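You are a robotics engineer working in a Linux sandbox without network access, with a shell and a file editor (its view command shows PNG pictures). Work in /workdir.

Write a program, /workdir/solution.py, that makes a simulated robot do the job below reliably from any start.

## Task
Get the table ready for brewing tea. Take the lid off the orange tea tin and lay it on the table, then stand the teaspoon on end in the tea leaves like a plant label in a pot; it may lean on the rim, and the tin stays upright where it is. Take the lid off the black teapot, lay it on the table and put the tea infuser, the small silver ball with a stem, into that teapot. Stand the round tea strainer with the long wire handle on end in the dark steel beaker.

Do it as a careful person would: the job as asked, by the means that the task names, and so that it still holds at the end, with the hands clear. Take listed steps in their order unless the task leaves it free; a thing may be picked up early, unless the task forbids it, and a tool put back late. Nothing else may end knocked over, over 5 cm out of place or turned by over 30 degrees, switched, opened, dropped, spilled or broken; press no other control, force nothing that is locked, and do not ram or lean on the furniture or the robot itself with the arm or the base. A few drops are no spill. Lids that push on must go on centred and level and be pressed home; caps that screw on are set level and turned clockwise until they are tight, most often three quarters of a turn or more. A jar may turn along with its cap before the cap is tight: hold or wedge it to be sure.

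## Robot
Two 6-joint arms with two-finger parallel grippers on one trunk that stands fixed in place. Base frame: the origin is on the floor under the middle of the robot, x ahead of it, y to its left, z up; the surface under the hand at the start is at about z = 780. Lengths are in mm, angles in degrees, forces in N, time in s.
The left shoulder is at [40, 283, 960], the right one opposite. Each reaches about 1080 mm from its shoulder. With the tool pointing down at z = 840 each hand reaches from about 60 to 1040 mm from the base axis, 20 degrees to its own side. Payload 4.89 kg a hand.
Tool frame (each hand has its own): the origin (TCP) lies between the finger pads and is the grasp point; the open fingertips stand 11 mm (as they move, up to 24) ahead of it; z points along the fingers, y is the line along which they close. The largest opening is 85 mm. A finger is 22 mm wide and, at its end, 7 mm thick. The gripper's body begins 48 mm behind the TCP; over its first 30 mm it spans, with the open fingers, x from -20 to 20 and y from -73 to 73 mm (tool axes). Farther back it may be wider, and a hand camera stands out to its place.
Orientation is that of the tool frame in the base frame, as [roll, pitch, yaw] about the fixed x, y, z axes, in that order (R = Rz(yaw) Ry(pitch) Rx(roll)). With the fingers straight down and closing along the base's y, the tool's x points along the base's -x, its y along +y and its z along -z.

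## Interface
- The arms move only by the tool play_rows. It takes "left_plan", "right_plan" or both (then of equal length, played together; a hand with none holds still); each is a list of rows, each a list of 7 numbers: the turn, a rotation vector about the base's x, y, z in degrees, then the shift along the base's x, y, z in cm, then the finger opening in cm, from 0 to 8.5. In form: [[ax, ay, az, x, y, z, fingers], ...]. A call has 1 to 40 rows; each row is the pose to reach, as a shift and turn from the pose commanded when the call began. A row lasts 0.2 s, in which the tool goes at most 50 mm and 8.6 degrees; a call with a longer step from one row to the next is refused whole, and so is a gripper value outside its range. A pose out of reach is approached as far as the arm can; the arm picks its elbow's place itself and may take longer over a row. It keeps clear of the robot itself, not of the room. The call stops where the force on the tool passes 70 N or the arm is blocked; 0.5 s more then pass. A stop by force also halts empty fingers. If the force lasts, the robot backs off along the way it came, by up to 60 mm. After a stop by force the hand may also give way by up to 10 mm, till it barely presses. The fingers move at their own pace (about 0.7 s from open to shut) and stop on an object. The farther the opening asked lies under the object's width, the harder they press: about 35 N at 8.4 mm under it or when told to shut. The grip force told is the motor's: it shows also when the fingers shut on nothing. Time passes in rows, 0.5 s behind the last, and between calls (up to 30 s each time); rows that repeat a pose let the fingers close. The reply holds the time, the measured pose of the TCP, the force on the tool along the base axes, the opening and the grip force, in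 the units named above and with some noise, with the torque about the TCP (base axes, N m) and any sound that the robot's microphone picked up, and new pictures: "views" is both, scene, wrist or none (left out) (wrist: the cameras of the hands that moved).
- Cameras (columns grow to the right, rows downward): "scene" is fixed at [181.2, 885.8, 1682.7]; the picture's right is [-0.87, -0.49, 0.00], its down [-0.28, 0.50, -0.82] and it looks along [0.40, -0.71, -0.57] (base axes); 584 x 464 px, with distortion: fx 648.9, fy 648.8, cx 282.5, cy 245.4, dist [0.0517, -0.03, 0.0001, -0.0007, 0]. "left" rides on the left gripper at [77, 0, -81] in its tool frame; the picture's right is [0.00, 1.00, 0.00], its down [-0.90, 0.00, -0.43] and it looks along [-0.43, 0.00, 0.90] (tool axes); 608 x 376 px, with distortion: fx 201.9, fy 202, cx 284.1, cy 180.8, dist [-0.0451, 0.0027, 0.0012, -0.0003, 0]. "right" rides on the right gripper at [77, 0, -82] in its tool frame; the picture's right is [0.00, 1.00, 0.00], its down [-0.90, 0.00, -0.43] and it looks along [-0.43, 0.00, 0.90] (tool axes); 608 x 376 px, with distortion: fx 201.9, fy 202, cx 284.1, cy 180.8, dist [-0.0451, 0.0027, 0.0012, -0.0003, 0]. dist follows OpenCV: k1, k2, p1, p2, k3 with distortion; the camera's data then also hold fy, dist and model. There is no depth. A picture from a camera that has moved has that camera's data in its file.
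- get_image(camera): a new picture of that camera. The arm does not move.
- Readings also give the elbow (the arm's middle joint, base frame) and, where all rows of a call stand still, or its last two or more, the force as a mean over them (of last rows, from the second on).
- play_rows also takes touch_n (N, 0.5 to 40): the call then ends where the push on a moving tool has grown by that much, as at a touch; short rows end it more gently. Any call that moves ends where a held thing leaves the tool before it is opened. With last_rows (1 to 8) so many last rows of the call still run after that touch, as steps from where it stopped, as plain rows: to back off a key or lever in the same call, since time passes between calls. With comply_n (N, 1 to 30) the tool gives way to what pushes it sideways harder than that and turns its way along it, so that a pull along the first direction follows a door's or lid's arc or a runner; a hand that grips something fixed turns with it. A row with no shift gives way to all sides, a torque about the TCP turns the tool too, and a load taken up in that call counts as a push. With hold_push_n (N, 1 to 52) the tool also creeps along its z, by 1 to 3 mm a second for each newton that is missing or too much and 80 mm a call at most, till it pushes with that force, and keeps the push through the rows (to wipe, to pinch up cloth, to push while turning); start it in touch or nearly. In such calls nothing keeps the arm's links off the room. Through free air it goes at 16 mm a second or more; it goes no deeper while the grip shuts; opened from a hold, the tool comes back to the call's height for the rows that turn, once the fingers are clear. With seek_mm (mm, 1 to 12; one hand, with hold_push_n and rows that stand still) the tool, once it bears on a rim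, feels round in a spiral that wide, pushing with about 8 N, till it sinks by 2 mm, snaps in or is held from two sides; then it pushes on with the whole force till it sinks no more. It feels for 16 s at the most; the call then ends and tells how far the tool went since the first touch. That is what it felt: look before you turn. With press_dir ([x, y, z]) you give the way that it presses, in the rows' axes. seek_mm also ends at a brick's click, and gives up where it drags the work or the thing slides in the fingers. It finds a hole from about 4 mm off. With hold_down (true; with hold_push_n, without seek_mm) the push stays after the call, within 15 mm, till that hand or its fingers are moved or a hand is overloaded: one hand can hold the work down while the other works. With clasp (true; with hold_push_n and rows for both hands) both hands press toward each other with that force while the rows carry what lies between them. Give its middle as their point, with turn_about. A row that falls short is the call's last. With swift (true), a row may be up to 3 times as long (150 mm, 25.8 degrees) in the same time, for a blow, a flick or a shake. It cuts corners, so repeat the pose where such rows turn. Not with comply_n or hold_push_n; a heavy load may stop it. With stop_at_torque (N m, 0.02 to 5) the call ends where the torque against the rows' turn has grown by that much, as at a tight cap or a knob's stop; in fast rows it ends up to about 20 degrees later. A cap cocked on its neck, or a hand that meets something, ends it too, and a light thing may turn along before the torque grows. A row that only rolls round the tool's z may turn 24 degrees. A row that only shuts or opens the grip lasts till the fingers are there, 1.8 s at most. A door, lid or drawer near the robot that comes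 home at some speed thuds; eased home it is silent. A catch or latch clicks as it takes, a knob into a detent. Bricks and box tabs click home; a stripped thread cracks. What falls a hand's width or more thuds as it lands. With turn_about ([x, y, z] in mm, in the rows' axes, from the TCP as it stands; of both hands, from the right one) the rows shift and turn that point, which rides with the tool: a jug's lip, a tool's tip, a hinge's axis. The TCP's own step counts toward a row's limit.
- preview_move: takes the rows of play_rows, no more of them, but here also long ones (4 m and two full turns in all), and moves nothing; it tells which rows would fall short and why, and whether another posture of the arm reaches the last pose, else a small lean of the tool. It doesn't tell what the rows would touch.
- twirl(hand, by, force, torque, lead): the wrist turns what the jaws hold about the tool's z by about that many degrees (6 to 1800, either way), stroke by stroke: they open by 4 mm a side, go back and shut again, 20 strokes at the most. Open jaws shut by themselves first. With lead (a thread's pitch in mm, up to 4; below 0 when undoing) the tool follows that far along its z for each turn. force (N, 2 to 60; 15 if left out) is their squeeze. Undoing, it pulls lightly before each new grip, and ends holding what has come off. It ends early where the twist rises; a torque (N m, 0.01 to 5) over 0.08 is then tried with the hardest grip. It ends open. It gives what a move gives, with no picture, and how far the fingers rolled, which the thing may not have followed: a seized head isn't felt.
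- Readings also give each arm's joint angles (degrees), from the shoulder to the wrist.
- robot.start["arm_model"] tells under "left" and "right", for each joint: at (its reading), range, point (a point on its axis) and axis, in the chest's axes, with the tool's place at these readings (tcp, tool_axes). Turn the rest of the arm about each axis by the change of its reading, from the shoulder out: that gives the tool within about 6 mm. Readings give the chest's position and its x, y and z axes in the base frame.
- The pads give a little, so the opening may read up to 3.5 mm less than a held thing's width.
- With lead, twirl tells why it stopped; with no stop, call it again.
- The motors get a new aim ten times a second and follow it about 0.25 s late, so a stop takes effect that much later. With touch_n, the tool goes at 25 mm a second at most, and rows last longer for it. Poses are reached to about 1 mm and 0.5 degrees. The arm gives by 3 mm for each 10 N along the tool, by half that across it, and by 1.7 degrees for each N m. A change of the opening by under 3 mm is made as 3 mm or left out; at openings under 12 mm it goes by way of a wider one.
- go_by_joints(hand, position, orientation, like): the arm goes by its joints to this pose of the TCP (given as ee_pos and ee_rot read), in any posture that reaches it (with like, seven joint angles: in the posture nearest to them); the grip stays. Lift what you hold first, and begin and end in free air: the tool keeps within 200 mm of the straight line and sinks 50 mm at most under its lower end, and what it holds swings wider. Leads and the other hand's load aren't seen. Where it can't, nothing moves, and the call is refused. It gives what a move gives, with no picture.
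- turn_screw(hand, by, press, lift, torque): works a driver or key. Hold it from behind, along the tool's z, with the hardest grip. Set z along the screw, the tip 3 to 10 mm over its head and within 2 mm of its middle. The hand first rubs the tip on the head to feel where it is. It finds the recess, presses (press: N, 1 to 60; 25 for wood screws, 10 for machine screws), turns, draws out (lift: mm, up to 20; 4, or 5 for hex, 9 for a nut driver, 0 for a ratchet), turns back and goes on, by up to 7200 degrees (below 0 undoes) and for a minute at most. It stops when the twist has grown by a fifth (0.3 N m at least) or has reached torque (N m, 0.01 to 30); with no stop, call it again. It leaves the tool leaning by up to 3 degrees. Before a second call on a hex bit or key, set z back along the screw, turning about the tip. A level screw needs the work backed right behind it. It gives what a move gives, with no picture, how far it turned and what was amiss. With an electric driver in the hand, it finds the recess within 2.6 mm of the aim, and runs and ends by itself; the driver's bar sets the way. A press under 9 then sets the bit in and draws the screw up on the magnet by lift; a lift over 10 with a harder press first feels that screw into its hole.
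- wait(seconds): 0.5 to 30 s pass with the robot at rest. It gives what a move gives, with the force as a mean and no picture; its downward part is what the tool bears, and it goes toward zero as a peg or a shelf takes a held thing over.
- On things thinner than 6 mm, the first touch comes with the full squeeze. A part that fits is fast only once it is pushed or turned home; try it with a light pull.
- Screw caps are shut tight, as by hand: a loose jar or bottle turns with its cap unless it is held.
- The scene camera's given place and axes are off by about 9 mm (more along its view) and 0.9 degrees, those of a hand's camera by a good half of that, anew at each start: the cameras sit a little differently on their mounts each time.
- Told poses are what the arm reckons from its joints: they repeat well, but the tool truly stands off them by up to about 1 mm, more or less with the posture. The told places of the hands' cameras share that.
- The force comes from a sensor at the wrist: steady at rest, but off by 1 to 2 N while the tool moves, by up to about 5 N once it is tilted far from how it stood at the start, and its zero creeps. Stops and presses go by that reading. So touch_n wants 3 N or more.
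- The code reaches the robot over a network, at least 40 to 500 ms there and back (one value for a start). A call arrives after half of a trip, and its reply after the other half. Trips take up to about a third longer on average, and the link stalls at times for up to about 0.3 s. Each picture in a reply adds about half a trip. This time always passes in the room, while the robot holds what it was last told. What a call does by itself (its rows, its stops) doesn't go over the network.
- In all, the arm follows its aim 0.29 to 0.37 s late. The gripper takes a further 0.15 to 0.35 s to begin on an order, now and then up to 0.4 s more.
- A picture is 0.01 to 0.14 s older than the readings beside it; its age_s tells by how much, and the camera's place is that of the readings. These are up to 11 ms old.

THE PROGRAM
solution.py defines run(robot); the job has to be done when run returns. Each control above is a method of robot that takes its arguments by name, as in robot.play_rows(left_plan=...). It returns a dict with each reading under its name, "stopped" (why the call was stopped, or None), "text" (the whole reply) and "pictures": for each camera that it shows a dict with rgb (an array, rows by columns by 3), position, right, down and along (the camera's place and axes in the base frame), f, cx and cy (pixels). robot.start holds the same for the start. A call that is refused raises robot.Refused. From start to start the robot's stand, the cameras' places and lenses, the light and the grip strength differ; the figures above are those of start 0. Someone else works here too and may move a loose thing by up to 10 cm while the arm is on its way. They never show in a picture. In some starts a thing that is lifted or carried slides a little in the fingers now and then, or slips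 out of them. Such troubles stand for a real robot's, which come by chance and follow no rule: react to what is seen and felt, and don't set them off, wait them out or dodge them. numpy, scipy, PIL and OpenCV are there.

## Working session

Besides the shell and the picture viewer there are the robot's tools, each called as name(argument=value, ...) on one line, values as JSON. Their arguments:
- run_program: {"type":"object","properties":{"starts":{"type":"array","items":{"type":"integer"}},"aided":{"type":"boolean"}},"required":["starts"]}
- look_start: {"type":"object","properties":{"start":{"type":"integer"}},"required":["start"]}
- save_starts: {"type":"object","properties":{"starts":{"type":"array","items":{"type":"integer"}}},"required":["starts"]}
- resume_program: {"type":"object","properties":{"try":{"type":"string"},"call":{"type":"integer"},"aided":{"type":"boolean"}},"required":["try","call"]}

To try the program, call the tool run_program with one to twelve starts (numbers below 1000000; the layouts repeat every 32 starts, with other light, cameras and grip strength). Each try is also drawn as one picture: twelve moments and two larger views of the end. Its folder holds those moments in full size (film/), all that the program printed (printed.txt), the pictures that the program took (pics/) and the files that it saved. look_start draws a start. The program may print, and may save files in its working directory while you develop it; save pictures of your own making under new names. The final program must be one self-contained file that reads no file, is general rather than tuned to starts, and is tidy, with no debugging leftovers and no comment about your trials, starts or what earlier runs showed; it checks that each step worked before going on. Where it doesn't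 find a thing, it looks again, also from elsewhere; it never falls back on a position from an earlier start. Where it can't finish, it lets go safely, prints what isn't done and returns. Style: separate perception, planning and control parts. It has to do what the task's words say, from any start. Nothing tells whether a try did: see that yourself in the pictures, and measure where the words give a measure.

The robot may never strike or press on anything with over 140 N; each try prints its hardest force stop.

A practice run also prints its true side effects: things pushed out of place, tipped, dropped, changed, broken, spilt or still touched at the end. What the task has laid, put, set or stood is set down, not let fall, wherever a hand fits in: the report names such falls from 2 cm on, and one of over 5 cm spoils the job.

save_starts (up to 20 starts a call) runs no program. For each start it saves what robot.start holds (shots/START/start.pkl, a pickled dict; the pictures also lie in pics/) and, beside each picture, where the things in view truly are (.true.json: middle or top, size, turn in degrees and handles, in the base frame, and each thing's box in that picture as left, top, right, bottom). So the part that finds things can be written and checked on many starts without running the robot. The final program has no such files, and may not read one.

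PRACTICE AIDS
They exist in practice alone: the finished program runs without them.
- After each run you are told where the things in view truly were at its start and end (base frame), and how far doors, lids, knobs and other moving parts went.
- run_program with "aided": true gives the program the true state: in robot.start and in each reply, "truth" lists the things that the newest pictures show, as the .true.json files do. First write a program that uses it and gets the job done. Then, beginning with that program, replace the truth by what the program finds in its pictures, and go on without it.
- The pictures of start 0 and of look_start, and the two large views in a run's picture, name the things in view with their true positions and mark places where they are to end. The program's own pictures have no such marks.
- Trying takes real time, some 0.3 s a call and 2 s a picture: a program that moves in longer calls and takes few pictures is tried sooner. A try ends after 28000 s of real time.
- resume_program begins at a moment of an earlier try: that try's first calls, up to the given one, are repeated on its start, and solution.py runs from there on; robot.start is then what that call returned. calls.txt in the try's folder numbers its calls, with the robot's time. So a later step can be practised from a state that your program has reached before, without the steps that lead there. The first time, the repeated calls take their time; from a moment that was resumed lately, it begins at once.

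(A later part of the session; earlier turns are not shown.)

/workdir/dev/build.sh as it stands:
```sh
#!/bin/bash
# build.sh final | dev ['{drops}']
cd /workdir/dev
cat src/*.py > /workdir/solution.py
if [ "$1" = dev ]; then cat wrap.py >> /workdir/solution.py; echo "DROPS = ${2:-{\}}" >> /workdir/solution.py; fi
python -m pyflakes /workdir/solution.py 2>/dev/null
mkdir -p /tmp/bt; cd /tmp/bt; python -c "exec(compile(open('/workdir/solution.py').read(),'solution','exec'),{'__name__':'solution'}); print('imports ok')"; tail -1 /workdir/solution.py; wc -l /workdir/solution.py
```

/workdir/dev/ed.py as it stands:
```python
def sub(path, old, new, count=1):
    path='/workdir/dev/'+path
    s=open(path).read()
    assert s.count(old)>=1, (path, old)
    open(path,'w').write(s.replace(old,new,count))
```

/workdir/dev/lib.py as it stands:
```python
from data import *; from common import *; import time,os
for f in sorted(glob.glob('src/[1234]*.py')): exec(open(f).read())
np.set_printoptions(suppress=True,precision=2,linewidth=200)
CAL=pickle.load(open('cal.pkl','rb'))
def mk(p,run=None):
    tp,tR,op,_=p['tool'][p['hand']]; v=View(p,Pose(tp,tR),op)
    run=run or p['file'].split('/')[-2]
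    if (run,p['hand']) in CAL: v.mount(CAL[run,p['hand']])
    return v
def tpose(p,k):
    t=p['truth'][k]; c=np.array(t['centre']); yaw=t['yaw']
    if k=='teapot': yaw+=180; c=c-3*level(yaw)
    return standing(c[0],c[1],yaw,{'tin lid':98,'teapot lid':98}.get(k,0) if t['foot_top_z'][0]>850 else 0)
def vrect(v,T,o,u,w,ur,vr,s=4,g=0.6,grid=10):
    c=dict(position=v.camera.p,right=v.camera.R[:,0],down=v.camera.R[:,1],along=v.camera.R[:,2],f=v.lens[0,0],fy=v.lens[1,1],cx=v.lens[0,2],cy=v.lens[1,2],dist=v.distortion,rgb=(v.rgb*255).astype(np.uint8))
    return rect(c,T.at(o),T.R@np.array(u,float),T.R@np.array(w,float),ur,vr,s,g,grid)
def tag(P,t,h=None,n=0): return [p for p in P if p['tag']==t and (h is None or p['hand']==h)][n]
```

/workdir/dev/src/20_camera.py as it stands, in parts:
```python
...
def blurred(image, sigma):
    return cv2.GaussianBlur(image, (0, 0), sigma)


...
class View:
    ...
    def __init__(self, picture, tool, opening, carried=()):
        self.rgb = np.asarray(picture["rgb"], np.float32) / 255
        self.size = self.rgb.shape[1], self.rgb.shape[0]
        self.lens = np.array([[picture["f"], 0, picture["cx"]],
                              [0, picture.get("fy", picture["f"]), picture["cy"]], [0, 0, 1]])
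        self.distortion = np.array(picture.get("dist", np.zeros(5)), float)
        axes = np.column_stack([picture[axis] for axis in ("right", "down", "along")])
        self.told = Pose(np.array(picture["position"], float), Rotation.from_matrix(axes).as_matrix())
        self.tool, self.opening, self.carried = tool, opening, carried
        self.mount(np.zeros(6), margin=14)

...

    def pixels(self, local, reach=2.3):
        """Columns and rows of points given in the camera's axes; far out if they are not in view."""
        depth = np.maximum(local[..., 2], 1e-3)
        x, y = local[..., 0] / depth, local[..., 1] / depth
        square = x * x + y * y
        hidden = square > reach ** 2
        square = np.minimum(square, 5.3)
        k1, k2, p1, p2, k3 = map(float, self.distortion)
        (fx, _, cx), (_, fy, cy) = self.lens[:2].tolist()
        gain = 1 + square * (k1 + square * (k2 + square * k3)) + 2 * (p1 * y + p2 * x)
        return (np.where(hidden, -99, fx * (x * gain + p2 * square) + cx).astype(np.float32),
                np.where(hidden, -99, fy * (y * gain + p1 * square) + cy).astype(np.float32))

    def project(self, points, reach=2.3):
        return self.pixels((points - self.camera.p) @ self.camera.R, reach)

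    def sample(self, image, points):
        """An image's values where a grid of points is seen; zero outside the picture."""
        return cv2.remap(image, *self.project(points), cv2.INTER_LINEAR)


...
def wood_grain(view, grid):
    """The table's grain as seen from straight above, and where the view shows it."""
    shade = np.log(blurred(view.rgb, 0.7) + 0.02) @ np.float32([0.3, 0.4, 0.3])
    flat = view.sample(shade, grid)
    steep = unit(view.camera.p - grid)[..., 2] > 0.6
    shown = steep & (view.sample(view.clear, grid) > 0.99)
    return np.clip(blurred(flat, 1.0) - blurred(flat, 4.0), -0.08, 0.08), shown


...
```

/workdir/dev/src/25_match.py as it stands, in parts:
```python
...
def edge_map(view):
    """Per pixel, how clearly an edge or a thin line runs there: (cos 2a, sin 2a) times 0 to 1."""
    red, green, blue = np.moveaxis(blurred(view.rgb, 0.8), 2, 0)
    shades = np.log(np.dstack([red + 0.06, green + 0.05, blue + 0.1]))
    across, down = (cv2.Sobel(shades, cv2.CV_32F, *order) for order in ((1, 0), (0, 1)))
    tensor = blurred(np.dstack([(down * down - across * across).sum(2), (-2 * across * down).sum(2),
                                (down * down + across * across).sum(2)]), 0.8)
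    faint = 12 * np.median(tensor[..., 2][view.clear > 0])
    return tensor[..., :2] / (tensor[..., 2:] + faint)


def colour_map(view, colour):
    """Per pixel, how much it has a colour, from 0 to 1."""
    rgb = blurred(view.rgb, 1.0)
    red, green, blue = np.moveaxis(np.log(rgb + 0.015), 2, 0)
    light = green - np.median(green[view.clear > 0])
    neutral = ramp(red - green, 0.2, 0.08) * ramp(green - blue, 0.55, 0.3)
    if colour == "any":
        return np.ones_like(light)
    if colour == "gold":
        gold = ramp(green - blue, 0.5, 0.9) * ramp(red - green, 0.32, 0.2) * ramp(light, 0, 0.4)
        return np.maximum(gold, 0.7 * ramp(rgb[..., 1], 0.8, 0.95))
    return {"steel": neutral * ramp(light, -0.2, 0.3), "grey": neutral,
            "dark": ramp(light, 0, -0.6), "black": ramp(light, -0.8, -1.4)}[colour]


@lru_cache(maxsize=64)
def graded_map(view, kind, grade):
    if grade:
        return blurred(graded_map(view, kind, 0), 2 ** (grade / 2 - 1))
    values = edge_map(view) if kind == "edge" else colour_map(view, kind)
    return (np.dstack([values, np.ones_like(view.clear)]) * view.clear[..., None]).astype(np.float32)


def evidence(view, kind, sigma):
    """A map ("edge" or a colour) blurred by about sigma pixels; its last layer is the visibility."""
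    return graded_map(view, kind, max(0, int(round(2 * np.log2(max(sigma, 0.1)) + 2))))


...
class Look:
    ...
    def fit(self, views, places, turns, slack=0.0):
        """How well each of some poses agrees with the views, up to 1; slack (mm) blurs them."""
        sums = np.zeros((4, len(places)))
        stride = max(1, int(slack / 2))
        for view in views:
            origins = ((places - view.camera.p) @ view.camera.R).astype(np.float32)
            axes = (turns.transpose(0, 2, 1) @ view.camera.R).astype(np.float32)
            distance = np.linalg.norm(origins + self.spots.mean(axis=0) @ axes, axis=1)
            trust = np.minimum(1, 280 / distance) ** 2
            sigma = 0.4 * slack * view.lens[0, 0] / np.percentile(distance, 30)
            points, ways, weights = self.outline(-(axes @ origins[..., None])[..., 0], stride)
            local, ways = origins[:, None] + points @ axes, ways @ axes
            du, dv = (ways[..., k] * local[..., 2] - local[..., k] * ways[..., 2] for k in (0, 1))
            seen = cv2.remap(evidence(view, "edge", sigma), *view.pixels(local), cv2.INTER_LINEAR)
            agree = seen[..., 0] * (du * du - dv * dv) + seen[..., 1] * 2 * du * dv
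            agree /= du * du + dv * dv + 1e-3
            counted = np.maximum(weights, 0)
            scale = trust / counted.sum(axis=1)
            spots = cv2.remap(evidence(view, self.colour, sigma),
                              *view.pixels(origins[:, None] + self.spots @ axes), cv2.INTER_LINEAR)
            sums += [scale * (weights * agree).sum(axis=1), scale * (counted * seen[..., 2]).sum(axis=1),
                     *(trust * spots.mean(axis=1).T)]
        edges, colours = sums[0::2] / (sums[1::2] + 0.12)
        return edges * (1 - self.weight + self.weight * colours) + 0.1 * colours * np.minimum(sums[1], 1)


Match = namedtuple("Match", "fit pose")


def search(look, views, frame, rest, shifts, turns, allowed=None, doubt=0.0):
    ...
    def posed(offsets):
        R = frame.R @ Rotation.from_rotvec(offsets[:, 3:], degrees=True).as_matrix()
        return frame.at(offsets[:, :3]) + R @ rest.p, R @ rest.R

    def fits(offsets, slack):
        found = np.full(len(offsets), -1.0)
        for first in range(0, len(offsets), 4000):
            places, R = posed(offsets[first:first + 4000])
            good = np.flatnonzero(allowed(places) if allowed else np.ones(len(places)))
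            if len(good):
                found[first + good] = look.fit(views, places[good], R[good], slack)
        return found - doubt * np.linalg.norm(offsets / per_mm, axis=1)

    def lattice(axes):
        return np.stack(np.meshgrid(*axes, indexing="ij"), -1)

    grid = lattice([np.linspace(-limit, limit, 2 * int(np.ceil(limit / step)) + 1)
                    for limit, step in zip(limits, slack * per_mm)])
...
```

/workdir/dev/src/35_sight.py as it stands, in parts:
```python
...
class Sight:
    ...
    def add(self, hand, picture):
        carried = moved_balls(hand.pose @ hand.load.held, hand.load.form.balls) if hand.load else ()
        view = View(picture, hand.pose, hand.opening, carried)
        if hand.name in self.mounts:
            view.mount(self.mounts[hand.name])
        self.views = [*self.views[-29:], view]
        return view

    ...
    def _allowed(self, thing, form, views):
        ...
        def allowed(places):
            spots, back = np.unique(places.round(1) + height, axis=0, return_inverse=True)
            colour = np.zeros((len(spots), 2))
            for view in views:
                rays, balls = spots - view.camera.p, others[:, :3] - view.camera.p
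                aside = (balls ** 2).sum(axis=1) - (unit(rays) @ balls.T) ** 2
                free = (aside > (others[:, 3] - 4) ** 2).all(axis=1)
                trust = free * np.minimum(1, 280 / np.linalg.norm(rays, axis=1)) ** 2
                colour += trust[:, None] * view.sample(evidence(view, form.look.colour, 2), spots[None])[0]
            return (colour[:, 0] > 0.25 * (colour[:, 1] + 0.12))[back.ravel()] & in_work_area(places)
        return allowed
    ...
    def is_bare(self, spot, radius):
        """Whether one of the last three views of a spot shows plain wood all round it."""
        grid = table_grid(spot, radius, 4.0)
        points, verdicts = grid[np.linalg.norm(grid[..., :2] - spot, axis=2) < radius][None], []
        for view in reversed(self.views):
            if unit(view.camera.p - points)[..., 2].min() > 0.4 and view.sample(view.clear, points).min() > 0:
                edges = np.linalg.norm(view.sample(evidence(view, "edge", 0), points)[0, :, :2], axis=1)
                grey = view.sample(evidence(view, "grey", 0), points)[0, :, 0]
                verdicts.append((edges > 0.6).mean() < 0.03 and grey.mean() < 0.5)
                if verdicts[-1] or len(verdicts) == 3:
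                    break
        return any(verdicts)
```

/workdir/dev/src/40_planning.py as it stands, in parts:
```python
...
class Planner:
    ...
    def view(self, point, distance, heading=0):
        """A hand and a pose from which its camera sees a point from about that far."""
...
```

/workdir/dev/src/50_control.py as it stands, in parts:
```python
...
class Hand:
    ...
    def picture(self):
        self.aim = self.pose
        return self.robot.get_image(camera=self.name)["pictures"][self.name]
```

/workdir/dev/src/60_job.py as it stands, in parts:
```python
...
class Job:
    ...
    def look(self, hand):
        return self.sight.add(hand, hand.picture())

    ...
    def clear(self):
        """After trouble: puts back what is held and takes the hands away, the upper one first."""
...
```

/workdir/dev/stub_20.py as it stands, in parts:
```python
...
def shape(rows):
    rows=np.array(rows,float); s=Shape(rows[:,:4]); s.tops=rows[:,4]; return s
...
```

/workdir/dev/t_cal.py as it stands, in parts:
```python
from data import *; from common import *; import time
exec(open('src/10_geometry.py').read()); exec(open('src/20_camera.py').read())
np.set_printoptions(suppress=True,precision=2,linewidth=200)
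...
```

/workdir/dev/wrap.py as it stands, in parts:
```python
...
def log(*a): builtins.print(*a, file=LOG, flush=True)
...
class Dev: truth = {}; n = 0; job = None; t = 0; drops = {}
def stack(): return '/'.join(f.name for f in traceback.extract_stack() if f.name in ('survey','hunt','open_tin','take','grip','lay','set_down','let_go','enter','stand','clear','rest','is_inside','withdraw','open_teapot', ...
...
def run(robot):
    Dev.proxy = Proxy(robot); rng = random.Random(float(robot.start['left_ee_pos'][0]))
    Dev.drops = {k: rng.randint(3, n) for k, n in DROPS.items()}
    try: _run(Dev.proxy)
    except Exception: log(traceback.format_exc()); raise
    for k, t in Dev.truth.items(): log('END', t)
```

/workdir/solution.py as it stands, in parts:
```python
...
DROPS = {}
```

```bash
cd /workdir/dev; cp -r src /tmp/src_before_mem; python - <<'E'
from ed import sub
c='src/20_camera.py'; m='src/25_match.py'; s='src/35_sight.py'
sub(c,'''        self.rgb = np.asarray(picture["rgb"], np.float32) / 255
        self.size = self.rgb.shape[1], self.rgb.shape[0]
''','''        self.rgb = np.asarray(picture["rgb"], np.uint8)
''')
sub(c,'''    def pixels(self, local, reach=2.3):''','''    def smoothed(self, sigma):
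        """The picture blurred by sigma pixels, with values from 0 to 1."""
        return blurred(self.rgb / np.float32(255), sigma)

    def pixels(self, local, reach=2.3):''')
sub(c,'np.log(blurred(view.rgb, 0.7) + 0.02)','np.log(view.smoothed(0.7) + 0.02)')
sub(m,'np.moveaxis(blurred(view.rgb, 0.8), 2, 0)','np.moveaxis(view.smoothed(0.8), 2, 0)')
sub(m,'rgb = blurred(view.rgb, 1.0)','rgb = view.smoothed(1.0)')
sub(m,'''@lru_cache(maxsize=64)
def graded_map(view, kind, grade):
''','''@lru_cache(maxsize=48)
def graded_map(view, kind, grade):
    """A map ("edge" or a colour) in thousandths, more blurred with each grade."""
''')
sub(m,'''    return (np.dstack([values, np.ones_like(view.clear)]) * view.clear[..., None]).astype(np.float32)


def evidence(view, kind, sigma):
    """A map ("edge" or a colour) blurred by about sigma pixels; its last layer is the visibility."""
    return graded_map(view, kind, max(0, int(round(2 * np.log2(max(sigma, 0.1)) + 2))))
''','''    return (1000 * np.dstack([values * view.clear[..., None], view.clear])).astype(np.int16)


def evidence(view, kind, sigma, pixels):
    """A map's values at a grid of pixels, blurred by about sigma; the last is the visibility."""
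    grade = max(0, int(round(2 * np.log2(max(sigma, 0.1)) + 2)))
    return cv2.remap(graded_map(view, kind, grade), *pixels, cv2.INTER_LINEAR) / np.float32(1000)
''')
sub(m,'''    values = edge_map(view) if kind == "edge" else colour_map(view, kind)
''','''    values = edge_map(view) if kind == "edge" else colour_map(view, kind)[..., None]
''')
sub(m,'''cv2.remap(evidence(view, "edge", sigma), *view.pixels(local), cv2.INTER_LINEAR)''','''evidence(view, "edge", sigma, view.pixels(local))''')
sub(m,'''cv2.remap(evidence(view, self.colour, sigma),
                              *view.pixels(origins[:, None] + self.spots @ axes), cv2.INTER_LINEAR)''','''evidence(view, self.colour, sigma,
                             view.pixels(origins[:, None] + self.spots @ axes))''')
sub(m,'''        found = np.full(len(offsets), -1.0)
        for first in range(0, len(offsets), 4000):
            places, R = posed(offsets[first:first + 4000])
            good = np.flatnonzero(allowed(places) if allowed else np.ones(len(places)))
            if len(good):
                found[first + good] = look.fit(views, places[good], R[good], slack)
        return found - doubt * np.linalg.norm(offsets / per_mm, axis=1)

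    def lattice(axes):
        return np.stack(np.meshgrid(*axes, indexing="ij"), -1)
''','''        found = np.full(len(offsets), -1.0)
        for first in range(0, len(offsets), BATCH):
            places, R = posed(offsets[first:first + BATCH])
            good = np.flatnonzero(allowed(places) if allowed else np.ones(len(places)))
            if len(good):
                off = np.linalg.norm(offsets[first + good] / per_mm, axis=1)
                found[first + good] = look.fit(views, places[good], R[good], slack) - doubt * off
        return found

    def lattice(axes):
        return np.stack(np.meshgrid(*map(np.float32, axes), indexing="ij", copy=False), -1)
''')
sub(m,'''Match = namedtuple("Match", "fit pose")
''','''Match = namedtuple("Match", "fit pose")
BATCH = 2000      # so many poses are judged at a time
''')
sub(s,'self.views[-29:]','self.views[-19:]')
sub(s,'''                colour += trust[:, None] * view.sample(evidence(view, form.look.colour, 2), spots[None])[0]
''','''                seen = evidence(view, form.look.colour, 2, view.project(spots[None]))[0]
                colour += trust[:, None] * seen
''')
sub(s,'''                edges = np.linalg.norm(view.sample(evidence(view, "edge", 0), points)[0, :, :2], axis=1)
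                grey = view.sample(evidence(view, "grey", 0), points)[0, :, 0]
''','''                pixels = view.project(points)
                edges = np.linalg.norm(evidence(view, "edge", 0, pixels)[0, :, :2], axis=1)
                grey = evidence(view, "grey", 0, pixels)[0, :, 0]
''')
E
sed -i 's/rgb=(v.rgb\*255).astype(np.uint8)/rgb=v.rgb/' lib.py; grep -n "\.size\|view.rgb\|\.sample(" src/*.py; python t_mem.py
```

```text
src/20_camera.py:96:    flat = view.sample(shade, grid)
src/20_camera.py:98:    shown = steep & (view.sample(view.clear, grid) > 0.99)
src/35_sight.py:126:            if unit(view.camera.p - points)[..., 2].min() > 0.4 and view.sample(view.clear, points).min() > 0:
import VmHWM: 95800 kB RssAnon: 46180 kB cpu 0.8
views VmHWM: 140708 kB RssAnon: 86836 kB cpu 1.2
[-1.16  5.23  4.28 -0.27  0.59 -0.28] 653
cal VmHWM: 176936 kB RssAnon: 101732 kB cpu 3.1
[ 2.68 -0.79  3.86 -0.28 -0.16 -0.18] 623
cal VmHWM: 176996 kB RssAnon: 96008 kB cpu 4.9
tin lid True [830. 150. 878.] 0.0 0.682 VmHWM: 237532 kB RssAnon: 170216 kB cpu 7.6
beaker True [749.2 300.2 780. ] 0.0 0.804 VmHWM: 237532 kB RssAnon: 170216 kB cpu 8.4
strainer True [624.8  21.  780. ] -1.0 0.715 VmHWM: 237532 kB RssAnon: 170216 kB cpu 9.8
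infuser True [ 600.2 -150.   780. ] 0.0 0.765 VmHWM: 237532 kB RssAnon: 170216 kB cpu 10.4
teapot lid True [ 780.2 -149.2  878. ] 90.1 0.380 VmHWM: 237532 kB RssAnon: 172932 kB cpu 13.4
spoon True [658.8 227.  780. ] 90.6 0.696 VmHWM: 251148 kB RssAnon: 171764 kB cpu 21.8
rest VmHWM: 251148 kB RssAnon: 174208 kB cpu 26.3
hunt VmHWM: 251148 kB RssAnon: 174208 kB cpu 26.5
hunt VmHWM: 251148 kB RssAnon: 174208 kB cpu 26.8
```

```bash
cd /workdir/dev; python - <<'E'
from ed import sub
sub('wrap.py',"Dev.drops = {k: rng.randint(3, n) for k, n in DROPS.items()}","Dev.drops = {k: rng.randint(3, n) for k, n in rng.sample(sorted(DROPS.items()), min(3, len(DROPS)))}; log('DROPS', Dev.drops)")
E
./build.sh dev '{"spoon":30,"infuser":25,"strainer":30,"tin lid":30,"teapot lid":25}'; rm -rf ../runs/017_* ../runs/019_start26 ../runs/019_start27 ../runs/019_start32 ../runs/019_start34
```

```text
imports ok
DROPS = {"spoon":30,"infuser":25,"strainer":30,"tin lid":30,"teapot lid":25}
1610 /workdir/solution.py
```

run_program(starts=[26,27,32,34,38,39,40,41], aided=true)

```text
start 26: the program ran to its end; ended at 376 s after 189 calls; force stops 0; side effects: guest teapot lid was dropped, not set down; teaspoon was dropped, not set down; picture: runs/020_start26/film.png
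truly, at the start (base frame, mm): tea strainer middle [580.0, 20.0, 804.0], turned 0.0 degrees; beaker top [750.0, 300.0, 784.0], turned -90.0 degrees; tea tin middle [830.0, 150.0, 836.0], turned -90.0 degrees; teaspoon middle [660.0, 180.0, 787.0], turned 90.0 degrees; tea tin top [830.0, 150.0, 784.0], turned -90.0 degrees; teapot lid middle [780.0, -150.0, 896.0], turned -90.0 degrees; slab table guest end top [870.0, 0.0, 780.0], turned -90.0 degrees; tea infuser middle [600.0, -150.0, 835.0], turned -90.0 degrees; dark teapot middle [780.0, -147.0, 833.0], turned -90.0 degrees; steel beaker middle [750.0, 300.0, 833.0], turned -90.0 degrees; lid middle [830.0, 150.0, 887.0], turned -90.0 degrees
truly, at the end (base frame, mm): tea strainer middle [733.0, 304.0, 869.0], turned 172.0 degrees; beaker top [750.0, 300.0, 784.0], turned -90.0 degrees; tea tin middle [830.0, 151.0, 836.0], turned -90.0 degrees; teaspoon middle [843.0, 143.0, 858.0], turned 148.0 degrees; tea tin top [830.0, 151.0, 784.0], turned -90.0 degrees; teapot lid middle [598.0, -301.0, 798.0], turned -70.0 degrees; slab table guest end top [870.0, 0.0, 780.0], turned -90.0 degrees; tea infuser middle [666.0, -108.0, 802.0], turned -57.0 degrees; guest teapot top [780.0, -150.0, 787.0], turned -90.0 degrees; steel beaker middle [750.0, 300.0, 833.0], turned -90.0 degrees
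Trouble: the tin lid slipped out of the fingers.
Trouble: the spoon slipped out of the fingers.
Trouble: the teapot lid slipped out of the fingers.
Trouble: the infuser slipped out of the fingers.
Trouble: there is no room to take the infuser.
Trouble: there is no room to take the infuser.
Trouble: there is no room to take the infuser.
Trouble: there is no room to take the infuser.
Trouble: there is no room to take the infuser.
Trouble: there is no room to take the infuser.
Trouble: there is no room to take the infuser.
Not done: put the infuser into the teapot.

start 27: the program ran to its end; ended at 282 s after 148 calls; force stops 0; side effects: teaspoon was dropped, not set down; picture: runs/020_start27/film.png
truly, at the start (base frame, mm): tea strainer middle [580.0, 20.0, 804.0], turned 0.0 degrees; beaker top [750.0, 300.0, 784.0], turned -90.0 degrees; tea tin middle [830.0, 150.0, 836.0], turned -90.0 degrees; teaspoon middle [660.0, 180.0, 787.0], turned 90.0 degrees; teapot lid middle [780.0, -150.0, 896.0], turned -90.0 degrees; slab table guest end top [870.0, 0.0, 780.0], turned -90.0 degrees; tea infuser middle [600.0, -150.0, 835.0], turned -90.0 degrees; steel beaker middle [750.0, 300.0, 833.0], turned -90.0 degrees; lid middle [830.0, 150.0, 887.0], turned -90.0 degrees
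truly, at the end (base frame, mm): tea strainer middle [678.0, 210.0, 783.0], turned 9.0 degrees; beaker top [750.0, 300.0, 784.0], turned -90.0 degrees; tea tin middle [830.0, 151.0, 836.0], turned -90.0 degrees; teaspoon middle [674.0, 95.0, 788.0], turned 86.0 degrees; tea tin top [830.0, 151.0, 784.0], turned -90.0 degrees; teapot lid middle [660.0, -269.0, 798.0], turned -90.0 degrees; slab table guest end top [870.0, 0.0, 780.0], turned -90.0 degrees; tea infuser middle [780.0, -150.0, 842.0], turned -68.0 degrees; steel beaker middle [750.0, 300.0, 833.0], turned -90.0 degrees
Trouble: the tin lid slipped out of the fingers.
Trouble: the spoon slipped out of the fingers.
Trouble: there is no room to take the spoon.
Trouble: there is no room to take the spoon.
Trouble: there is no room to take the spoon.
Trouble: there is no room to take the spoon.
Trouble: there is no room to take the spoon.
Trouble: there is no room to take the spoon.
Trouble: there is no room to take the spoon.
Trouble: the strainer slipped out of the fingers.
Trouble: there is no room to take the strainer.
Trouble: there is no room to take the strainer.
Trouble: there is no room to take the strainer.
Trouble: there is no room to take the strainer.
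Trouble: there is no room to take the strainer.
Trouble: there is no room to take the strainer.
Trouble: there is no room to take the strainer.
Not done: stand the teaspoon in the tin; stand the strainer in the beaker.

start 32: the program ran to its end; ended at 435 s after 210 calls; force stops 0; side effects: none; picture: runs/020_start32/film.png
truly, at the start (base frame, mm): tea strainer middle [630.0, 20.0, 804.0], turned 0.0 degrees; beaker top [800.0, 300.0, 784.0], turned -90.0 degrees; tea tin middle [880.0, 150.0, 836.0], turned -90.0 degrees; teaspoon middle [710.0, 180.0, 787.0], turned 90.0 degrees; teapot lid middle [830.0, -150.0, 896.0], turned -90.0 degrees; slab table guest end top [920.0, 0.0, 780.0], turned -90.0 degrees; tea infuser middle [650.0, -150.0, 835.0], turned -90.0 degrees; steel beaker middle [800.0, 300.0, 833.0], turned -90.0 degrees; lid middle [880.0, 150.0, 887.0], turned -90.0 degrees; dark teapot middle [830.0, -147.0, 833.0], turned -90.0 degrees
truly, at the end (base frame, mm): tea strainer middle [781.0, 304.0, 869.0], turned 178.0 degrees; beaker top [800.0, 300.0, 784.0], turned -90.0 degrees; tea tin middle [880.0, 150.0, 836.0], turned -90.0 degrees; teaspoon middle [895.0, 142.0, 852.0], turned 155.0 degrees; tea tin top [880.0, 150.0, 784.0], turned -90.0 degrees; teapot lid middle [710.0, -270.0, 798.0], turned -90.0 degrees; slab table guest end top [920.0, 0.0, 780.0], turned -90.0 degrees; tea infuser middle [831.0, -150.0, 842.0], turned -64.0 degrees; guest teapot top [830.0, -150.0, 787.0], turned -90.0 degrees
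Trouble: the spoon slipped out of the fingers.
Trouble: the spoon slipped out of the fingers.
Trouble: the teapot lid slipped out of the fingers.
Trouble: the strainer slipped out of the fingers.
The table is ready for brewing tea.

start 34: the program ran to its end; ended at 351 s after 174 calls; force stops 0; side effects: teaspoon was dropped, not set down; picture: runs/020_start34/film.png
truly, at the start (base frame, mm): tea strainer middle [580.0, 20.0, 804.0], turned 0.0 degrees; beaker top [750.0, 300.0, 784.0], turned -90.0 degrees; tea tin middle [830.0, 150.0, 836.0], turned -90.0 degrees; teaspoon middle [660.0, 180.0, 787.0], turned 90.0 degrees; tea tin top [830.0, 150.0, 784.0], turned -90.0 degrees; teapot lid middle [780.0, -150.0, 896.0], turned -90.0 degrees; slab table guest end top [870.0, 0.0, 780.0], turned -90.0 degrees; tea infuser middle [600.0, -150.0, 835.0], turned -90.0 degrees; guest teapot top [780.0, -150.0, 787.0], turned -90.0 degrees; steel beaker middle [750.0, 300.0, 833.0], turned -90.0 degrees; dark teapot middle [780.0, -147.0, 833.0], turned -90.0 degrees; lid middle [830.0, 150.0, 887.0], turned -90.0 degrees
truly, at the end (base frame, mm): tea strainer middle [721.0, 301.0, 875.0], turned 180.0 degrees; beaker top [750.0, 300.0, 784.0], turned -90.0 degrees; tea tin middle [830.0, 149.0, 836.0], turned -90.0 degrees; teaspoon middle [805.0, 46.0, 787.0], turned 118.0 degrees; tea tin top [830.0, 149.0, 784.0], turned -90.0 degrees; teapot lid middle [660.0, -270.0, 798.0], turned -90.0 degrees; slab table guest end top [870.0, 0.0, 780.0], turned -90.0 degrees; tea infuser middle [780.0, -152.0, 842.0], turned -69.0 degrees; guest teapot top [780.0, -150.0, 787.0], turned -90.0 degrees; steel beaker middle [750.0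, 300.0, 833.0], turned -90.0 degrees
Trouble: the tin lid slipped out of the fingers.
Trouble: the spoon slipped out of the fingers.
Trouble: there is no room to take the spoon.
Trouble: there is no room to take the spoon.
Trouble: there is no room to take the spoon.
Trouble: there is no room to take the spoon.
Trouble: there is no room to take the spoon.
Trouble: there is no room to take the spoon.
Trouble: there is no room to take the spoon.
Trouble: the infuser slipped out of the fingers.
Not done: stand the teaspoon in the tin.

start 38: the program ran to its end; ended at 327 s after 168 calls; force stops 0; side effects: none; picture: runs/020_start38/film.png
truly, at the start (base frame, mm): tea strainer middle [630.0, 20.0, 804.0], turned 0.0 degrees; beaker top [800.0, 300.0, 784.0], turned -90.0 degrees; tea tin middle [880.0, 150.0, 836.0], turned -90.0 degrees; teaspoon middle [710.0, 180.0, 787.0], turned 90.0 degrees; teapot lid middle [830.0, -150.0, 896.0], turned -90.0 degrees; slab table guest end top [920.0, 0.0, 780.0], turned -90.0 degrees; tea infuser middle [650.0, -150.0, 835.0], turned -90.0 degrees; steel beaker middle [800.0, 300.0, 833.0], turned -90.0 degrees; lid middle [880.0, 150.0, 887.0], turned -90.0 degrees
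truly, at the end (base frame, mm): tea strainer middle [788.0, 200.0, 807.0], turned 7.0 degrees; beaker top [800.0, 300.0, 784.0], turned -90.0 degrees; tea tin middle [886.0, 150.0, 836.0], turned -95.0 degrees; teaspoon middle [847.0, 75.0, 788.0], turned 109.0 degrees; tea tin top [886.0, 150.0, 784.0], turned -95.0 degrees; teapot lid middle [690.0, -331.0, 798.0], turned -91.0 degrees; slab table guest end top [920.0, 0.0, 780.0], turned -90.0 degrees
Trouble: the spoon slipped out of the fingers.
Trouble: there is no room to take the spoon.
Trouble: there is no room to take the spoon.
Trouble: there is no room to take the spoon.
Trouble: there is no room to take the spoon.
Trouble: there is no room to take the spoon.
Trouble: there is no room to take the spoon.
Trouble: there is no room to take the spoon.
Trouble: the fingers did not get round the teapot lid.
Trouble: the teapot lid slipped out of the fingers.
Trouble: the strainer slipped out of the fingers.
Trouble: there is no room to take the strainer.
Trouble: there is no room to take the strainer.
Trouble: there is no room to take the strainer.
Trouble: there is no room to take the strainer.
Trouble: there is no room to take the strainer.
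Trouble: there is no room to take the strainer.
Trouble: there is no room to take the strainer.
Not done: stand the teaspoon in the tin; stand the strainer in the beaker.

start 39: the program ran to its end; ended at 437 s after 212 calls; force stops 0; side effects: none; picture: runs/020_start39/film.png
truly, at the start (base frame, mm): tea strainer middle [530.0, 20.0, 804.0], turned 0.0 degrees; beaker top [700.0, 300.0, 784.0], turned -90.0 degrees; tea tin middle [780.0, 150.0, 836.0], turned -90.0 degrees; teaspoon middle [610.0, 180.0, 787.0], turned 90.0 degrees; teapot lid middle [730.0, -150.0, 896.0], turned -90.0 degrees; slab table guest end top [820.0, 0.0, 780.0], turned -90.0 degrees; tea infuser middle [550.0, -150.0, 835.0], turned -90.0 degrees; guest teapot top [730.0, -150.0, 787.0], turned -90.0 degrees; steel beaker middle [700.0, 300.0, 833.0], turned -90.0 degrees; dark teapot middle [730.0, -147.0, 833.0], turned -90.0 degrees; lid middle [780.0, 150.0, 887.0], turned -90.0 degrees
truly, at the end (base frame, mm): tea strainer middle [726.0, 297.0, 876.0], turned -1.0 degrees; beaker top [700.0, 300.0, 784.0], turned -90.0 degrees; tea tin middle [781.0, 151.0, 836.0], turned -89.0 degrees; teaspoon middle [795.0, 137.0, 858.0], turned 137.0 degrees; tea tin top [781.0, 151.0, 784.0], turned -89.0 degrees; teapot lid middle [609.0, -270.0, 798.0], turned -90.0 degrees; slab table guest end top [820.0, 0.0, 780.0], turned -90.0 degrees; tea infuser middle [731.0, -151.0, 842.0], turned -67.0 degrees; steel beaker middle [700.0, 300.0, 833.0], turned -90.0 degrees
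Trouble: the tin lid slipped out of the fingers.
Trouble: the teapot lid slipped out of the fingers.
Trouble: the strainer slipped out of the fingers.
The table is ready for brewing tea.

start 40: the program ran to its end; ended at 519 s after 271 calls; force stops 0; side effects: tea tin was pushed out of place; picture: runs/020_start40/film.png
truly, at the start (base frame, mm): tea strainer middle [580.0, 20.0, 804.0], turned 0.0 degrees; beaker top [750.0, 300.0, 784.0], turned -90.0 degrees; tea tin middle [830.0, 150.0, 836.0], turned -90.0 degrees; teaspoon middle [660.0, 180.0, 787.0], turned 90.0 degrees; teapot lid middle [780.0, -150.0, 896.0], turned -90.0 degrees; slab table guest end top [870.0, 0.0, 780.0], turned -90.0 degrees; tea infuser middle [600.0, -150.0, 835.0], turned -90.0 degrees; steel beaker middle [750.0, 300.0, 833.0], turned -90.0 degrees; lid middle [830.0, 150.0, 887.0], turned -90.0 degrees; dark teapot middle [780.0, -147.0, 833.0], turned -90.0 degrees
truly, at the end (base frame, mm): tea strainer middle [772.0, 296.0, 870.0], turned -10.0 degrees; beaker top [750.0, 300.0, 784.0], turned -90.0 degrees; tea tin middle [855.0, 103.0, 836.0], turned -93.0 degrees; teaspoon middle [660.0, 180.0, 787.0], turned 90.0 degrees; tea tin top [855.0, 103.0, 784.0], turned -93.0 degrees; teapot lid middle [920.0, -229.0, 798.0], turned -90.0 degrees; slab table guest end top [870.0, 0.0, 780.0], turned -90.0 degrees; tea infuser middle [781.0, -151.0, 842.0], turned -68.0 degrees; guest teapot top [780.0, -150.0, 787.0], turned -90.0 degrees; steel beaker middle [750.0, 300.0, 833.0], turned -90.0 degrees
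Trouble: the tin lid slipped out of the fingers.
Trouble: the left hand stopped on its way: it fell short.
Trouble: the tin has been moved.
Trouble: the tin has been moved.
Trouble: the tin has been moved.
Trouble: the tin has been moved.
Trouble: the tin has been moved.
Trouble: the tin has been moved.
Trouble: the infuser slipped out of the fingers.
Trouble: the strainer slipped out of the fingers.
Not done: take the lid off the tin; stand the teaspoon in the tin.

start 41: the program ran to its end; ended at 291 s after 155 calls; force stops 0; side effects: none; picture: runs/020_start41/film.png
truly, at the start (base frame, mm): tea strainer middle [630.0, 20.0, 804.0], turned 0.0 degrees; beaker top [800.0, 300.0, 784.0], turned -90.0 degrees; tea tin middle [880.0, 150.0, 836.0], turned -90.0 degrees; teaspoon middle [710.0, 180.0, 787.0], turned 90.0 degrees; teapot lid middle [830.0, -150.0, 896.0], turned -90.0 degrees; slab table guest end top [920.0, 0.0, 780.0], turned -90.0 degrees; tea infuser middle [650.0, -150.0, 835.0], turned -90.0 degrees
truly, at the end (base frame, mm): tea strainer middle [824.0, 315.0, 876.0], turned 46.0 degrees; beaker top [807.0, 295.0, 784.0], turned -69.0 degrees; tea tin middle [879.0, 147.0, 836.0], turned -90.0 degrees; teaspoon middle [710.0, 180.0, 787.0], turned 90.0 degrees; tea tin top [879.0, 147.0, 784.0], turned -90.0 degrees; teapot lid middle [729.0, -329.0, 798.0], turned -90.0 degrees; slab table guest end top [920.0, 0.0, 780.0], turned -90.0 degrees; tea infuser middle [830.0, -150.0, 842.0], turned -71.0 degrees
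Trouble: the tin lid slipped out of the fingers.
Trouble: the fingers did not get round the tin lid.
Trouble: there is no room to take the tin lid.
Trouble: there is no room to take the tin lid.
Trouble: there is no room to take the tin lid.
Trouble: there is no room to take the tin lid.
Trouble: there is no room to take the tin lid.
Trouble: there is no room to take the tin lid.
Trouble: the strainer slipped out of the fingers.
Not done: take the lid off the tin; stand the teaspoon in the tin.
```

```bash
cd /workdir/dev; cat pics.py; cd ../runs; for s in 26 27 34 38 40 41; do echo == $s; grep -E "DROPS|INJECT|TRUTH|PRINT|find|PIC.*hunt" 020_start$s/log.txt | awk '/no room/{if(p==$0)next} {p=$0; print}' | grep -v "reach 480" | cut -c1-140 | head -34; done
```

```text
import sys,pickle,cv2,numpy as np
run=sys.argv[1]; cols=int(sys.argv[2]); ims=[]
for a in sys.argv[3:]:
    r=run
    if ':' in a: r,a=a.split(':')
    p=pickle.load(open(f'/workdir/runs/{r}/d{int(a):03d}.pkl','rb'))
    im=cv2.imdecode(np.frombuffer(p['png'],np.uint8),1)[...,::-1].copy()
    im=(255*(im/255.)**0.7).astype(np.uint8)
    cv2.putText(im,f"{r[-8:]} {a} {p['tag']}",(5,15),0,0.5,(0,255,255),1); ims.append(im)
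while len(ims)%cols: ims.append(np.zeros_like(ims[0]))
cv2.imwrite('z.png',np.vstack([np.hstack(ims[i:i+cols]) for i in range(0,len(ims),cols)]))
== 26
DROPS {'teapot lid': 8, 'tin lid': 16, 'spoon': 15}
INJECTED DROP tin lid
PRINT Trouble: the tin lid slipped out of the fingers.
   TRUTH tin lid [830.0, 151.0, 887.0] -> [909.0, 207.0, 789.0] yaw -90.0 -> -70.0 tilt 0 z [780.0, 798.0]
 128.4 PIC 20 left open_tin/hunt
   find tin lid True 0.83 reach 170 cpu 0.3
 131.3 PIC 21 left open_tin/hunt
   find tin lid True 0.92 reach 60 cpu 0.2
   TRUTH tin lid [909.0, 207.0, 789.0] -> [909.0, 307.0, 789.0] yaw -70.0 -> -70.0 tilt 0 z [780.0, 798.0]
INJECTED DROP spoon
PRINT Trouble: the spoon slipped out of the fingers.
   TRUTH spoon [660.0, 180.0, 787.0] -> [716.0, 48.0, 787.0] yaw 90.0 -> 96.0 tilt 0 z [780.0, 794.0]
 196.0 PIC 29 left stand/hunt
   find spoon True 0.54 reach 170 cpu 0.3
 199.0 PIC 30 left stand/hunt
   find spoon True 0.67 reach 60 cpu 0.2
   TRUTH spoon [829.0, 152.0, 948.0] -> [845.0, 143.0, 861.0] yaw 176.0 -> 152.0 tilt 65 z [794.0, 927.0]
INJECTED DROP teapot lid
PRINT Trouble: the teapot lid slipped out of the fingers.
   TRUTH teapot lid [780.0, -150.0, 896.0] -> [638.0, -303.0, 798.0] yaw -90.0 -> -70.0 tilt 0 z [780.0, 816.0]
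 276.5 PIC 43 right open_teapot/take/hunt
   find teapot lid True 0.36 reach 170 cpu 0.1
 279.3 PIC 44 right open_teapot/take/hunt
   find teapot lid True 0.38 reach 60 cpu 0.1
   TRUTH teapot lid [638.0, -303.0, 798.0] -> [598.0, -301.0, 798.0] yaw -70.0 -> -70.0 tilt 0 z [780.0, 816.0]
PRINT Trouble: the infuser slipped out of the fingers.
   TRUTH infuser [600.0, -150.0, 835.0] -> [666.0, -108.0, 802.0] yaw -90.0 -> -57.0 tilt 88 z [771.0, 833.0]
 327.0 PIC 52 right stand/hunt
   find infuser True 0.7 reach 170 cpu 0.2
 329.8 PIC 53 right stand/hunt
   find infuser True 0.75 reach 60 cpu 0.1
PRINT Trouble: there is no room to take the infuser.
   TRUTH strainer [745.0, 300.0, 965.0] -> [733.0, 304.0, 869.0] yaw -15.0 -> 172.0 tilt 103 z [773.0, 965.0]
PRINT Not done: put the infuser into the teapot.
== 27
DROPS {'spoon': 11, 'strainer': 13, 'tin lid': 25}
INJECTED DROP tin lid
PRINT Trouble: the tin lid slipped out of the fingers.
   TRUTH tin lid [830.0, 151.0, 887.0] -> [931.0, 293.0, 789.0] yaw -90.0 -> -49.0 tilt 0 z [780.0, 798.0]
 123.0 PIC 20 left open_tin/hunt
   find tin lid True 0.82 reach 170 cpu 0.2
 125.5 PIC 21 left open_tin/hunt
   find tin lid True 0.9 reach 60 cpu 0.3
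   TRUTH tin lid [931.0, 293.0, 789.0] -> [930.0, 315.0, 789.0] yaw -49.0 -> -49.0 tilt 0 z [780.0, 798.0]
INJECTED DROP spoon
PRINT Trouble: the spoon slipped out of the fingers.
   TRUTH strainer [580.0, 20.0, 804.0] -> [580.0, 23.0, 804.0] yaw 0.0 -> -5.0 tilt 3 z [778.0, 829.0]
   TRUTH spoon [660.0, 180.0, 787.0] -> [674.0, 95.0, 788.0] yaw 90.0 -> 86.0 tilt 176 z [777.0, 799.0]
 179.2 PIC 29 left stand/hunt
   find spoon True 0.66 reach 170 cpu 0.3
 181.8 PIC 30 left stand/hunt
   find spoon True 0.66 reach 60 cpu 0.2
PRINT Trouble: there is no room to take the spoon.
   TRUTH teapot lid [780.0, -150.0, 896.0] -> [660.0, -269.0, 798.0] yaw -90.0 -> -90.0 tilt 0 z [780.0, 816.0]
   TRUTH infuser [781.0, -149.0, 928.0] -> [780.0, -150.0, 842.0] yaw -69.0 -> -68.0 tilt 0 z [787.0, 897.0]
INJECTED DROP strainer
PRINT Trouble: the strainer slipped out of the fingers.
   TRUTH strainer [580.0, 23.0, 804.0] -> [678.0, 210.0, 783.0] yaw -5.0 -> 9.0 tilt 166 z [738.0, 827.0]
 275.4 PIC 45 left stand/hunt
   find strainer True 0.72 reach 170 cpu 0.3
 278.3 PIC 46 left stand/hunt
   find strainer True 0.74 reach 60 cpu 0.4
PRINT Trouble: there is no room to take the strainer.
PRINT Not done: stand the teaspoon in the tin; stand the strainer in the beaker.
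== 34
DROPS {'infuser': 17, 'spoon': 20, 'tin lid': 22}
INJECTED DROP tin lid
PRINT Trouble: the tin lid slipped out of the fingers.
   TRUTH tin lid [830.0, 149.0, 887.0] -> [909.0, 292.0, 789.0] yaw -90.0 -> -48.0 tilt 0 z [780.0, 798.0]
 123.1 PIC 20 left open_tin/hunt
   find tin lid True 0.85 reach 170 cpu 0.3
 125.8 PIC 21 left open_tin/hunt
   find tin lid True 0.93 reach 60 cpu 0.2
   TRUTH tin lid [909.0, 292.0, 789.0] -> [909.0, 312.0, 789.0] yaw -48.0 -> -48.0 tilt 0 z [780.0, 798.0]
INJECTED DROP spoon
PRINT Trouble: the spoon slipped out of the fingers.
   TRUTH spoon [660.0, 180.0, 787.0] -> [805.0, 46.0, 787.0] yaw 90.0 -> 118.0 tilt 0 z [780.0, 794.0]
 182.5 PIC 29 left stand/hunt
   find spoon True 0.63 reach 170 cpu 0.4
 185.7 PIC 30 left stand/hunt
   find spoon True 0.73 reach 60 cpu 0.2
PRINT Trouble: there is no room to take the spoon.
   TRUTH teapot lid [780.0, -150.0, 896.0] -> [660.0, -270.0, 798.0] yaw -90.0 -> -90.0 tilt 0 z [780.0, 816.0]
INJECTED DROP infuser
PRINT Trouble: the infuser slipped out of the fingers.
   TRUTH infuser [781.0, -151.0, 982.0] -> [780.0, -152.0, 842.0] yaw -69.0 -> -69.0 tilt 0 z [787.0, 897.0]
 246.8 PIC 39 right stand/hunt
   find infuser False  reach 170 cpu 0.2
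 249.6 PIC 40 right stand/hunt
   find infuser False  reach 170 cpu 0.1
 257.2 PIC 41 left stand/hunt
   find infuser False  reach 170 cpu 0.3
 266.3 PIC 42 right stand/hunt
   find infuser False  reach 170 cpu 0.3
 269.5 PIC 43 right stand/hunt
   find infuser False  reach 170 cpu 0.2
 272.1 PIC 44 right stand/hunt
   find infuser False  reach 170 cpu 0.3
 278.0 PIC 45 left stand/hunt
== 38
DROPS {'strainer': 15, 'spoon': 28, 'teapot lid': 24}
   TRUTH tin lid [880.0, 149.0, 887.0] -> [960.0, 330.0, 789.0] yaw -90.0 -> -50.0 tilt 0 z [780.0, 798.0]
INJECTED DROP spoon
PRINT Trouble: the spoon slipped out of the fingers.
   TRUTH spoon [710.0, 180.0, 787.0] -> [847.0, 75.0, 788.0] yaw 90.0 -> 109.0 tilt 176 z [777.0, 799.0]
 152.3 PIC 24 left stand/hunt
   find spoon True 0.56 reach 170 cpu 0.3
 155.9 PIC 25 left stand/hunt
   find spoon False  reach 60 cpu 0.3
 159.6 PIC 26 left stand/hunt
   find spoon False  reach 170 cpu 0.5
 163.5 PIC 27 left stand/hunt
   find spoon False  reach 170 cpu 0.2
 171.3 PIC 28 right stand/hunt
   find spoon True 0.56 reach 170 cpu 0.5
 181.1 PIC 29 left stand/hunt
   find spoon True 0.52 reach 60 cpu 0.2
PRINT Trouble: there is no room to take the spoon.
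PRINT Trouble: the fingers did not get round the teapot lid.
INJECTED DROP teapot lid
PRINT Trouble: the teapot lid slipped out of the fingers.
   TRUTH teapot lid [830.0, -150.0, 896.0] -> [731.0, -330.0, 798.0] yaw -90.0 -> -90.0 tilt 0 z [780.0, 816.0]
 228.0 PIC 36 right open_teapot/take/hunt
   find teapot lid True 0.32 reach 170 cpu 0.1
 230.5 PIC 37 right open_teapot/take/hunt
   find teapot lid True 0.39 reach 60 cpu 0.1
   TRUTH teapot lid [731.0, -330.0, 798.0] -> [690.0, -331.0, 798.0] yaw -90.0 -> -91.0 tilt 0 z [780.0, 816.0]
   TRUTH infuser [830.0, -151.0, 927.0] -> [829.0, -150.0, 842.0] yaw -70.0 -> -71.0 tilt 0 z [787.0, 897.0]
INJECTED DROP strainer
PRINT Trouble: the strainer slipped out of the fingers.
   TRUTH strainer [630.0, 20.0, 804.0] -> [788.0, 200.0, 807.0] yaw 0.0 -> 7.0 tilt 47 z [761.0, 853.0]
   TRUTH tin [880.0, 149.0, 836.0] -> [886.0, 150.0, 836.0] yaw -90.0 -> -95.0 tilt 0 z [780.0, 893.0]
 319.2 PIC 52 left stand/hunt
   find strainer True 0.47 reach 170 cpu 0.2
== 40
DROPS {'tin lid': 9, 'strainer': 18, 'infuser': 4}
INJECTED DROP tin lid
PRINT Trouble: the tin lid slipped out of the fingers.
PRINT Trouble: the left hand stopped on its way: it fell short.
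   TRUTH tin lid [830.0, 149.0, 887.0] -> [830.0, 143.0, 894.0] yaw -90.0 -> -89.0 tilt 13 z [876.0, 912.0]
 127.8 PIC 20 left open_tin/hunt
   find tin lid True 0.71 reach 170 cpu 0.2
 130.3 PIC 21 left open_tin/hunt
   find tin lid True 0.74 reach 60 cpu 0.2
PRINT Trouble: the tin has been moved.
   TRUTH tin [830.0, 149.0, 836.0] -> [832.0, 147.0, 836.0] yaw -90.0 -> -89.0 tilt 0 z [780.0, 893.0]
   TRUTH tin lid [830.0, 143.0, 894.0] -> [832.0, 141.0, 894.0] yaw -89.0 -> -89.0 tilt 13 z [876.0, 912.0]
   TRUTH tin [832.0, 147.0, 836.0] -> [834.0, 142.0, 836.0] yaw -89.0 -> -90.0 tilt 0 z [780.0, 893.0]
   TRUTH tin lid [832.0, 141.0, 894.0] -> [834.0, 136.0, 894.0] yaw -89.0 -> -90.0 tilt 13 z [876.0, 912.0]
PRINT Trouble: the tin has been moved.
   TRUTH tin [835.0, 141.0, 836.0] -> [837.0, 137.0, 836.0] yaw -90.0 -> -90.0 tilt 0 z [780.0, 893.0]
   TRUTH tin lid [835.0, 135.0, 894.0] -> [837.0, 132.0, 894.0] yaw -90.0 -> -90.0 tilt 13 z [876.0, 912.0]
   TRUTH tin [837.0, 137.0, 836.0] -> [839.0, 132.0, 836.0] yaw -90.0 -> -91.0 tilt 0 z [780.0, 893.0]
   TRUTH tin lid [837.0, 132.0, 894.0] -> [839.0, 126.0, 894.0] yaw -90.0 -> -91.0 tilt 13 z [876.0, 912.0]
PRINT Trouble: the tin has been moved.
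   TRUTH tin [840.0, 131.0, 836.0] -> [842.0, 128.0, 836.0] yaw -91.0 -> -91.0 tilt 0 z [780.0, 893.0]
   TRUTH tin lid [840.0, 125.0, 894.0] -> [842.0, 122.0, 894.0] yaw -91.0 -> -91.0 tilt 13 z [876.0, 912.0]
   TRUTH tin [842.0, 128.0, 836.0] -> [845.0, 122.0, 836.0] yaw -91.0 -> -92.0 tilt 0 z [780.0, 893.0]
   TRUTH tin lid [842.0, 122.0, 894.0] -> [845.0, 116.0, 894.0] yaw -91.0 -> -92.0 tilt 13 z [876.0, 912.0]
PRINT Trouble: the tin has been moved.
   TRUTH tin [845.0, 121.0, 836.0] -> [847.0, 119.0, 836.0] yaw -92.0 -> -92.0 tilt 0 z [780.0, 893.0]
   TRUTH tin lid [845.0, 116.0, 894.0] -> [847.0, 113.0, 894.0] yaw -92.0 -> -92.0 tilt 13 z [876.0, 912.0]
   TRUTH tin [847.0, 119.0, 836.0] -> [849.0, 113.0, 836.0] yaw -92.0 -> -92.0 tilt 0 z [780.0, 893.0]
   TRUTH tin lid [847.0, 113.0, 894.0] -> [849.0, 107.0, 894.0] yaw -92.0 -> -92.0 tilt 13 z [876.0, 912.0]
PRINT Trouble: the tin has been moved.
   TRUTH tin [850.0, 112.0, 836.0] -> [852.0, 108.0, 836.0] yaw -92.0 -> -93.0 tilt 0 z [780.0, 893.0]
   TRUTH tin lid [850.0, 106.0, 894.0] -> [852.0, 103.0, 894.0] yaw -92.0 -> -93.0 tilt 13 z [876.0, 912.0]
   TRUTH tin [852.0, 108.0, 836.0] -> [855.0, 103.0, 836.0] yaw -93.0 -> -93.0 tilt 0 z [780.0, 893.0]
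   TRUTH tin lid [852.0, 103.0, 894.0] -> [854.0, 97.0, 894.0] yaw -93.0 -> -93.0 tilt 13 z [876.0, 912.0]
== 41
DROPS {'tin lid': 17, 'spoon': 15, 'strainer': 28}
   TRUTH tin [880.0, 150.0, 836.0] -> [881.0, 147.0, 836.0] yaw -90.0 -> -90.0 tilt 0 z [780.0, 893.0]
   TRUTH tin lid [880.0, 150.0, 887.0] -> [881.0, 147.0, 887.0] yaw -90.0 -> -90.0 tilt 0 z [878.0, 896.0]
INJECTED DROP tin lid
PRINT Trouble: the tin lid slipped out of the fingers.
   TRUTH tin lid [881.0, 147.0, 887.0] -> [965.0, 212.0, 789.0] yaw -90.0 -> -59.0 tilt 0 z [780.0, 798.0]
 123.5 PIC 20 left open_tin/hunt
   find tin lid True 0.62 reach 170 cpu 0.4
 126.2 PIC 21 left open_tin/hunt
   find tin lid True 0.57 reach 60 cpu 0.3
PRINT Trouble: the fingers did not get round the tin lid.
PRINT Trouble: there is no room to take the tin lid.
   TRUTH tin [881.0, 145.0, 836.0] -> [879.0, 147.0, 836.0] yaw -91.0 -> -90.0 tilt 0 z [780.0, 893.0]
   TRUTH teapot lid [830.0, -150.0, 896.0] -> [729.0, -329.0, 798.0] yaw -90.0 -> -90.0 tilt 0 z [780.0, 816.0]
   TRUTH infuser [831.0, -150.0, 926.0] -> [830.0, -150.0, 842.0] yaw -71.0 -> -71.0 tilt 0 z [787.0, 897.0]
INJECTED DROP strainer
PRINT Trouble: the strainer slipped out of the fingers.
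   TRUTH strainer [799.0, 298.0, 1019.0] -> [825.0, 297.0, 876.0] yaw -7.0 -> -8.0 tilt 42 z [796.0, 956.0]
 252.6 PIC 42 left stand/hunt
   find strainer False  reach 170 cpu 0.2
 255.2 PIC 43 left stand/hunt
   find strainer False  reach 170 cpu 0.2
 258.6 PIC 44 left stand/hunt
   find strainer False  reach 170 cpu 0.3
   TRUTH strainer [825.0, 297.0, 876.0] -> [824.0, 315.0, 876.0] yaw -8.0 -> 46.0 tilt 42 z [795.0, 957.0]
   TRUTH beaker [800.0, 300.0, 833.0] -> [807.0, 295.0, 833.0] yaw -90.0 -> -69.0 tilt 0 z [780.0, 885.0]
 262.4 PIC 45 left stand/hunt
   find strainer False  reach 170 cpu 0.2
 265.1 PIC 46 left stand/hunt
   find strainer False  reach 170 cpu 0.2
 268.6 PIC 47 left stand/hunt
   find strainer False  reach 170 cpu 0.3
 272.6 PIC 48 left stand/hunt
   find strainer False  reach 170 cpu 0.3
```

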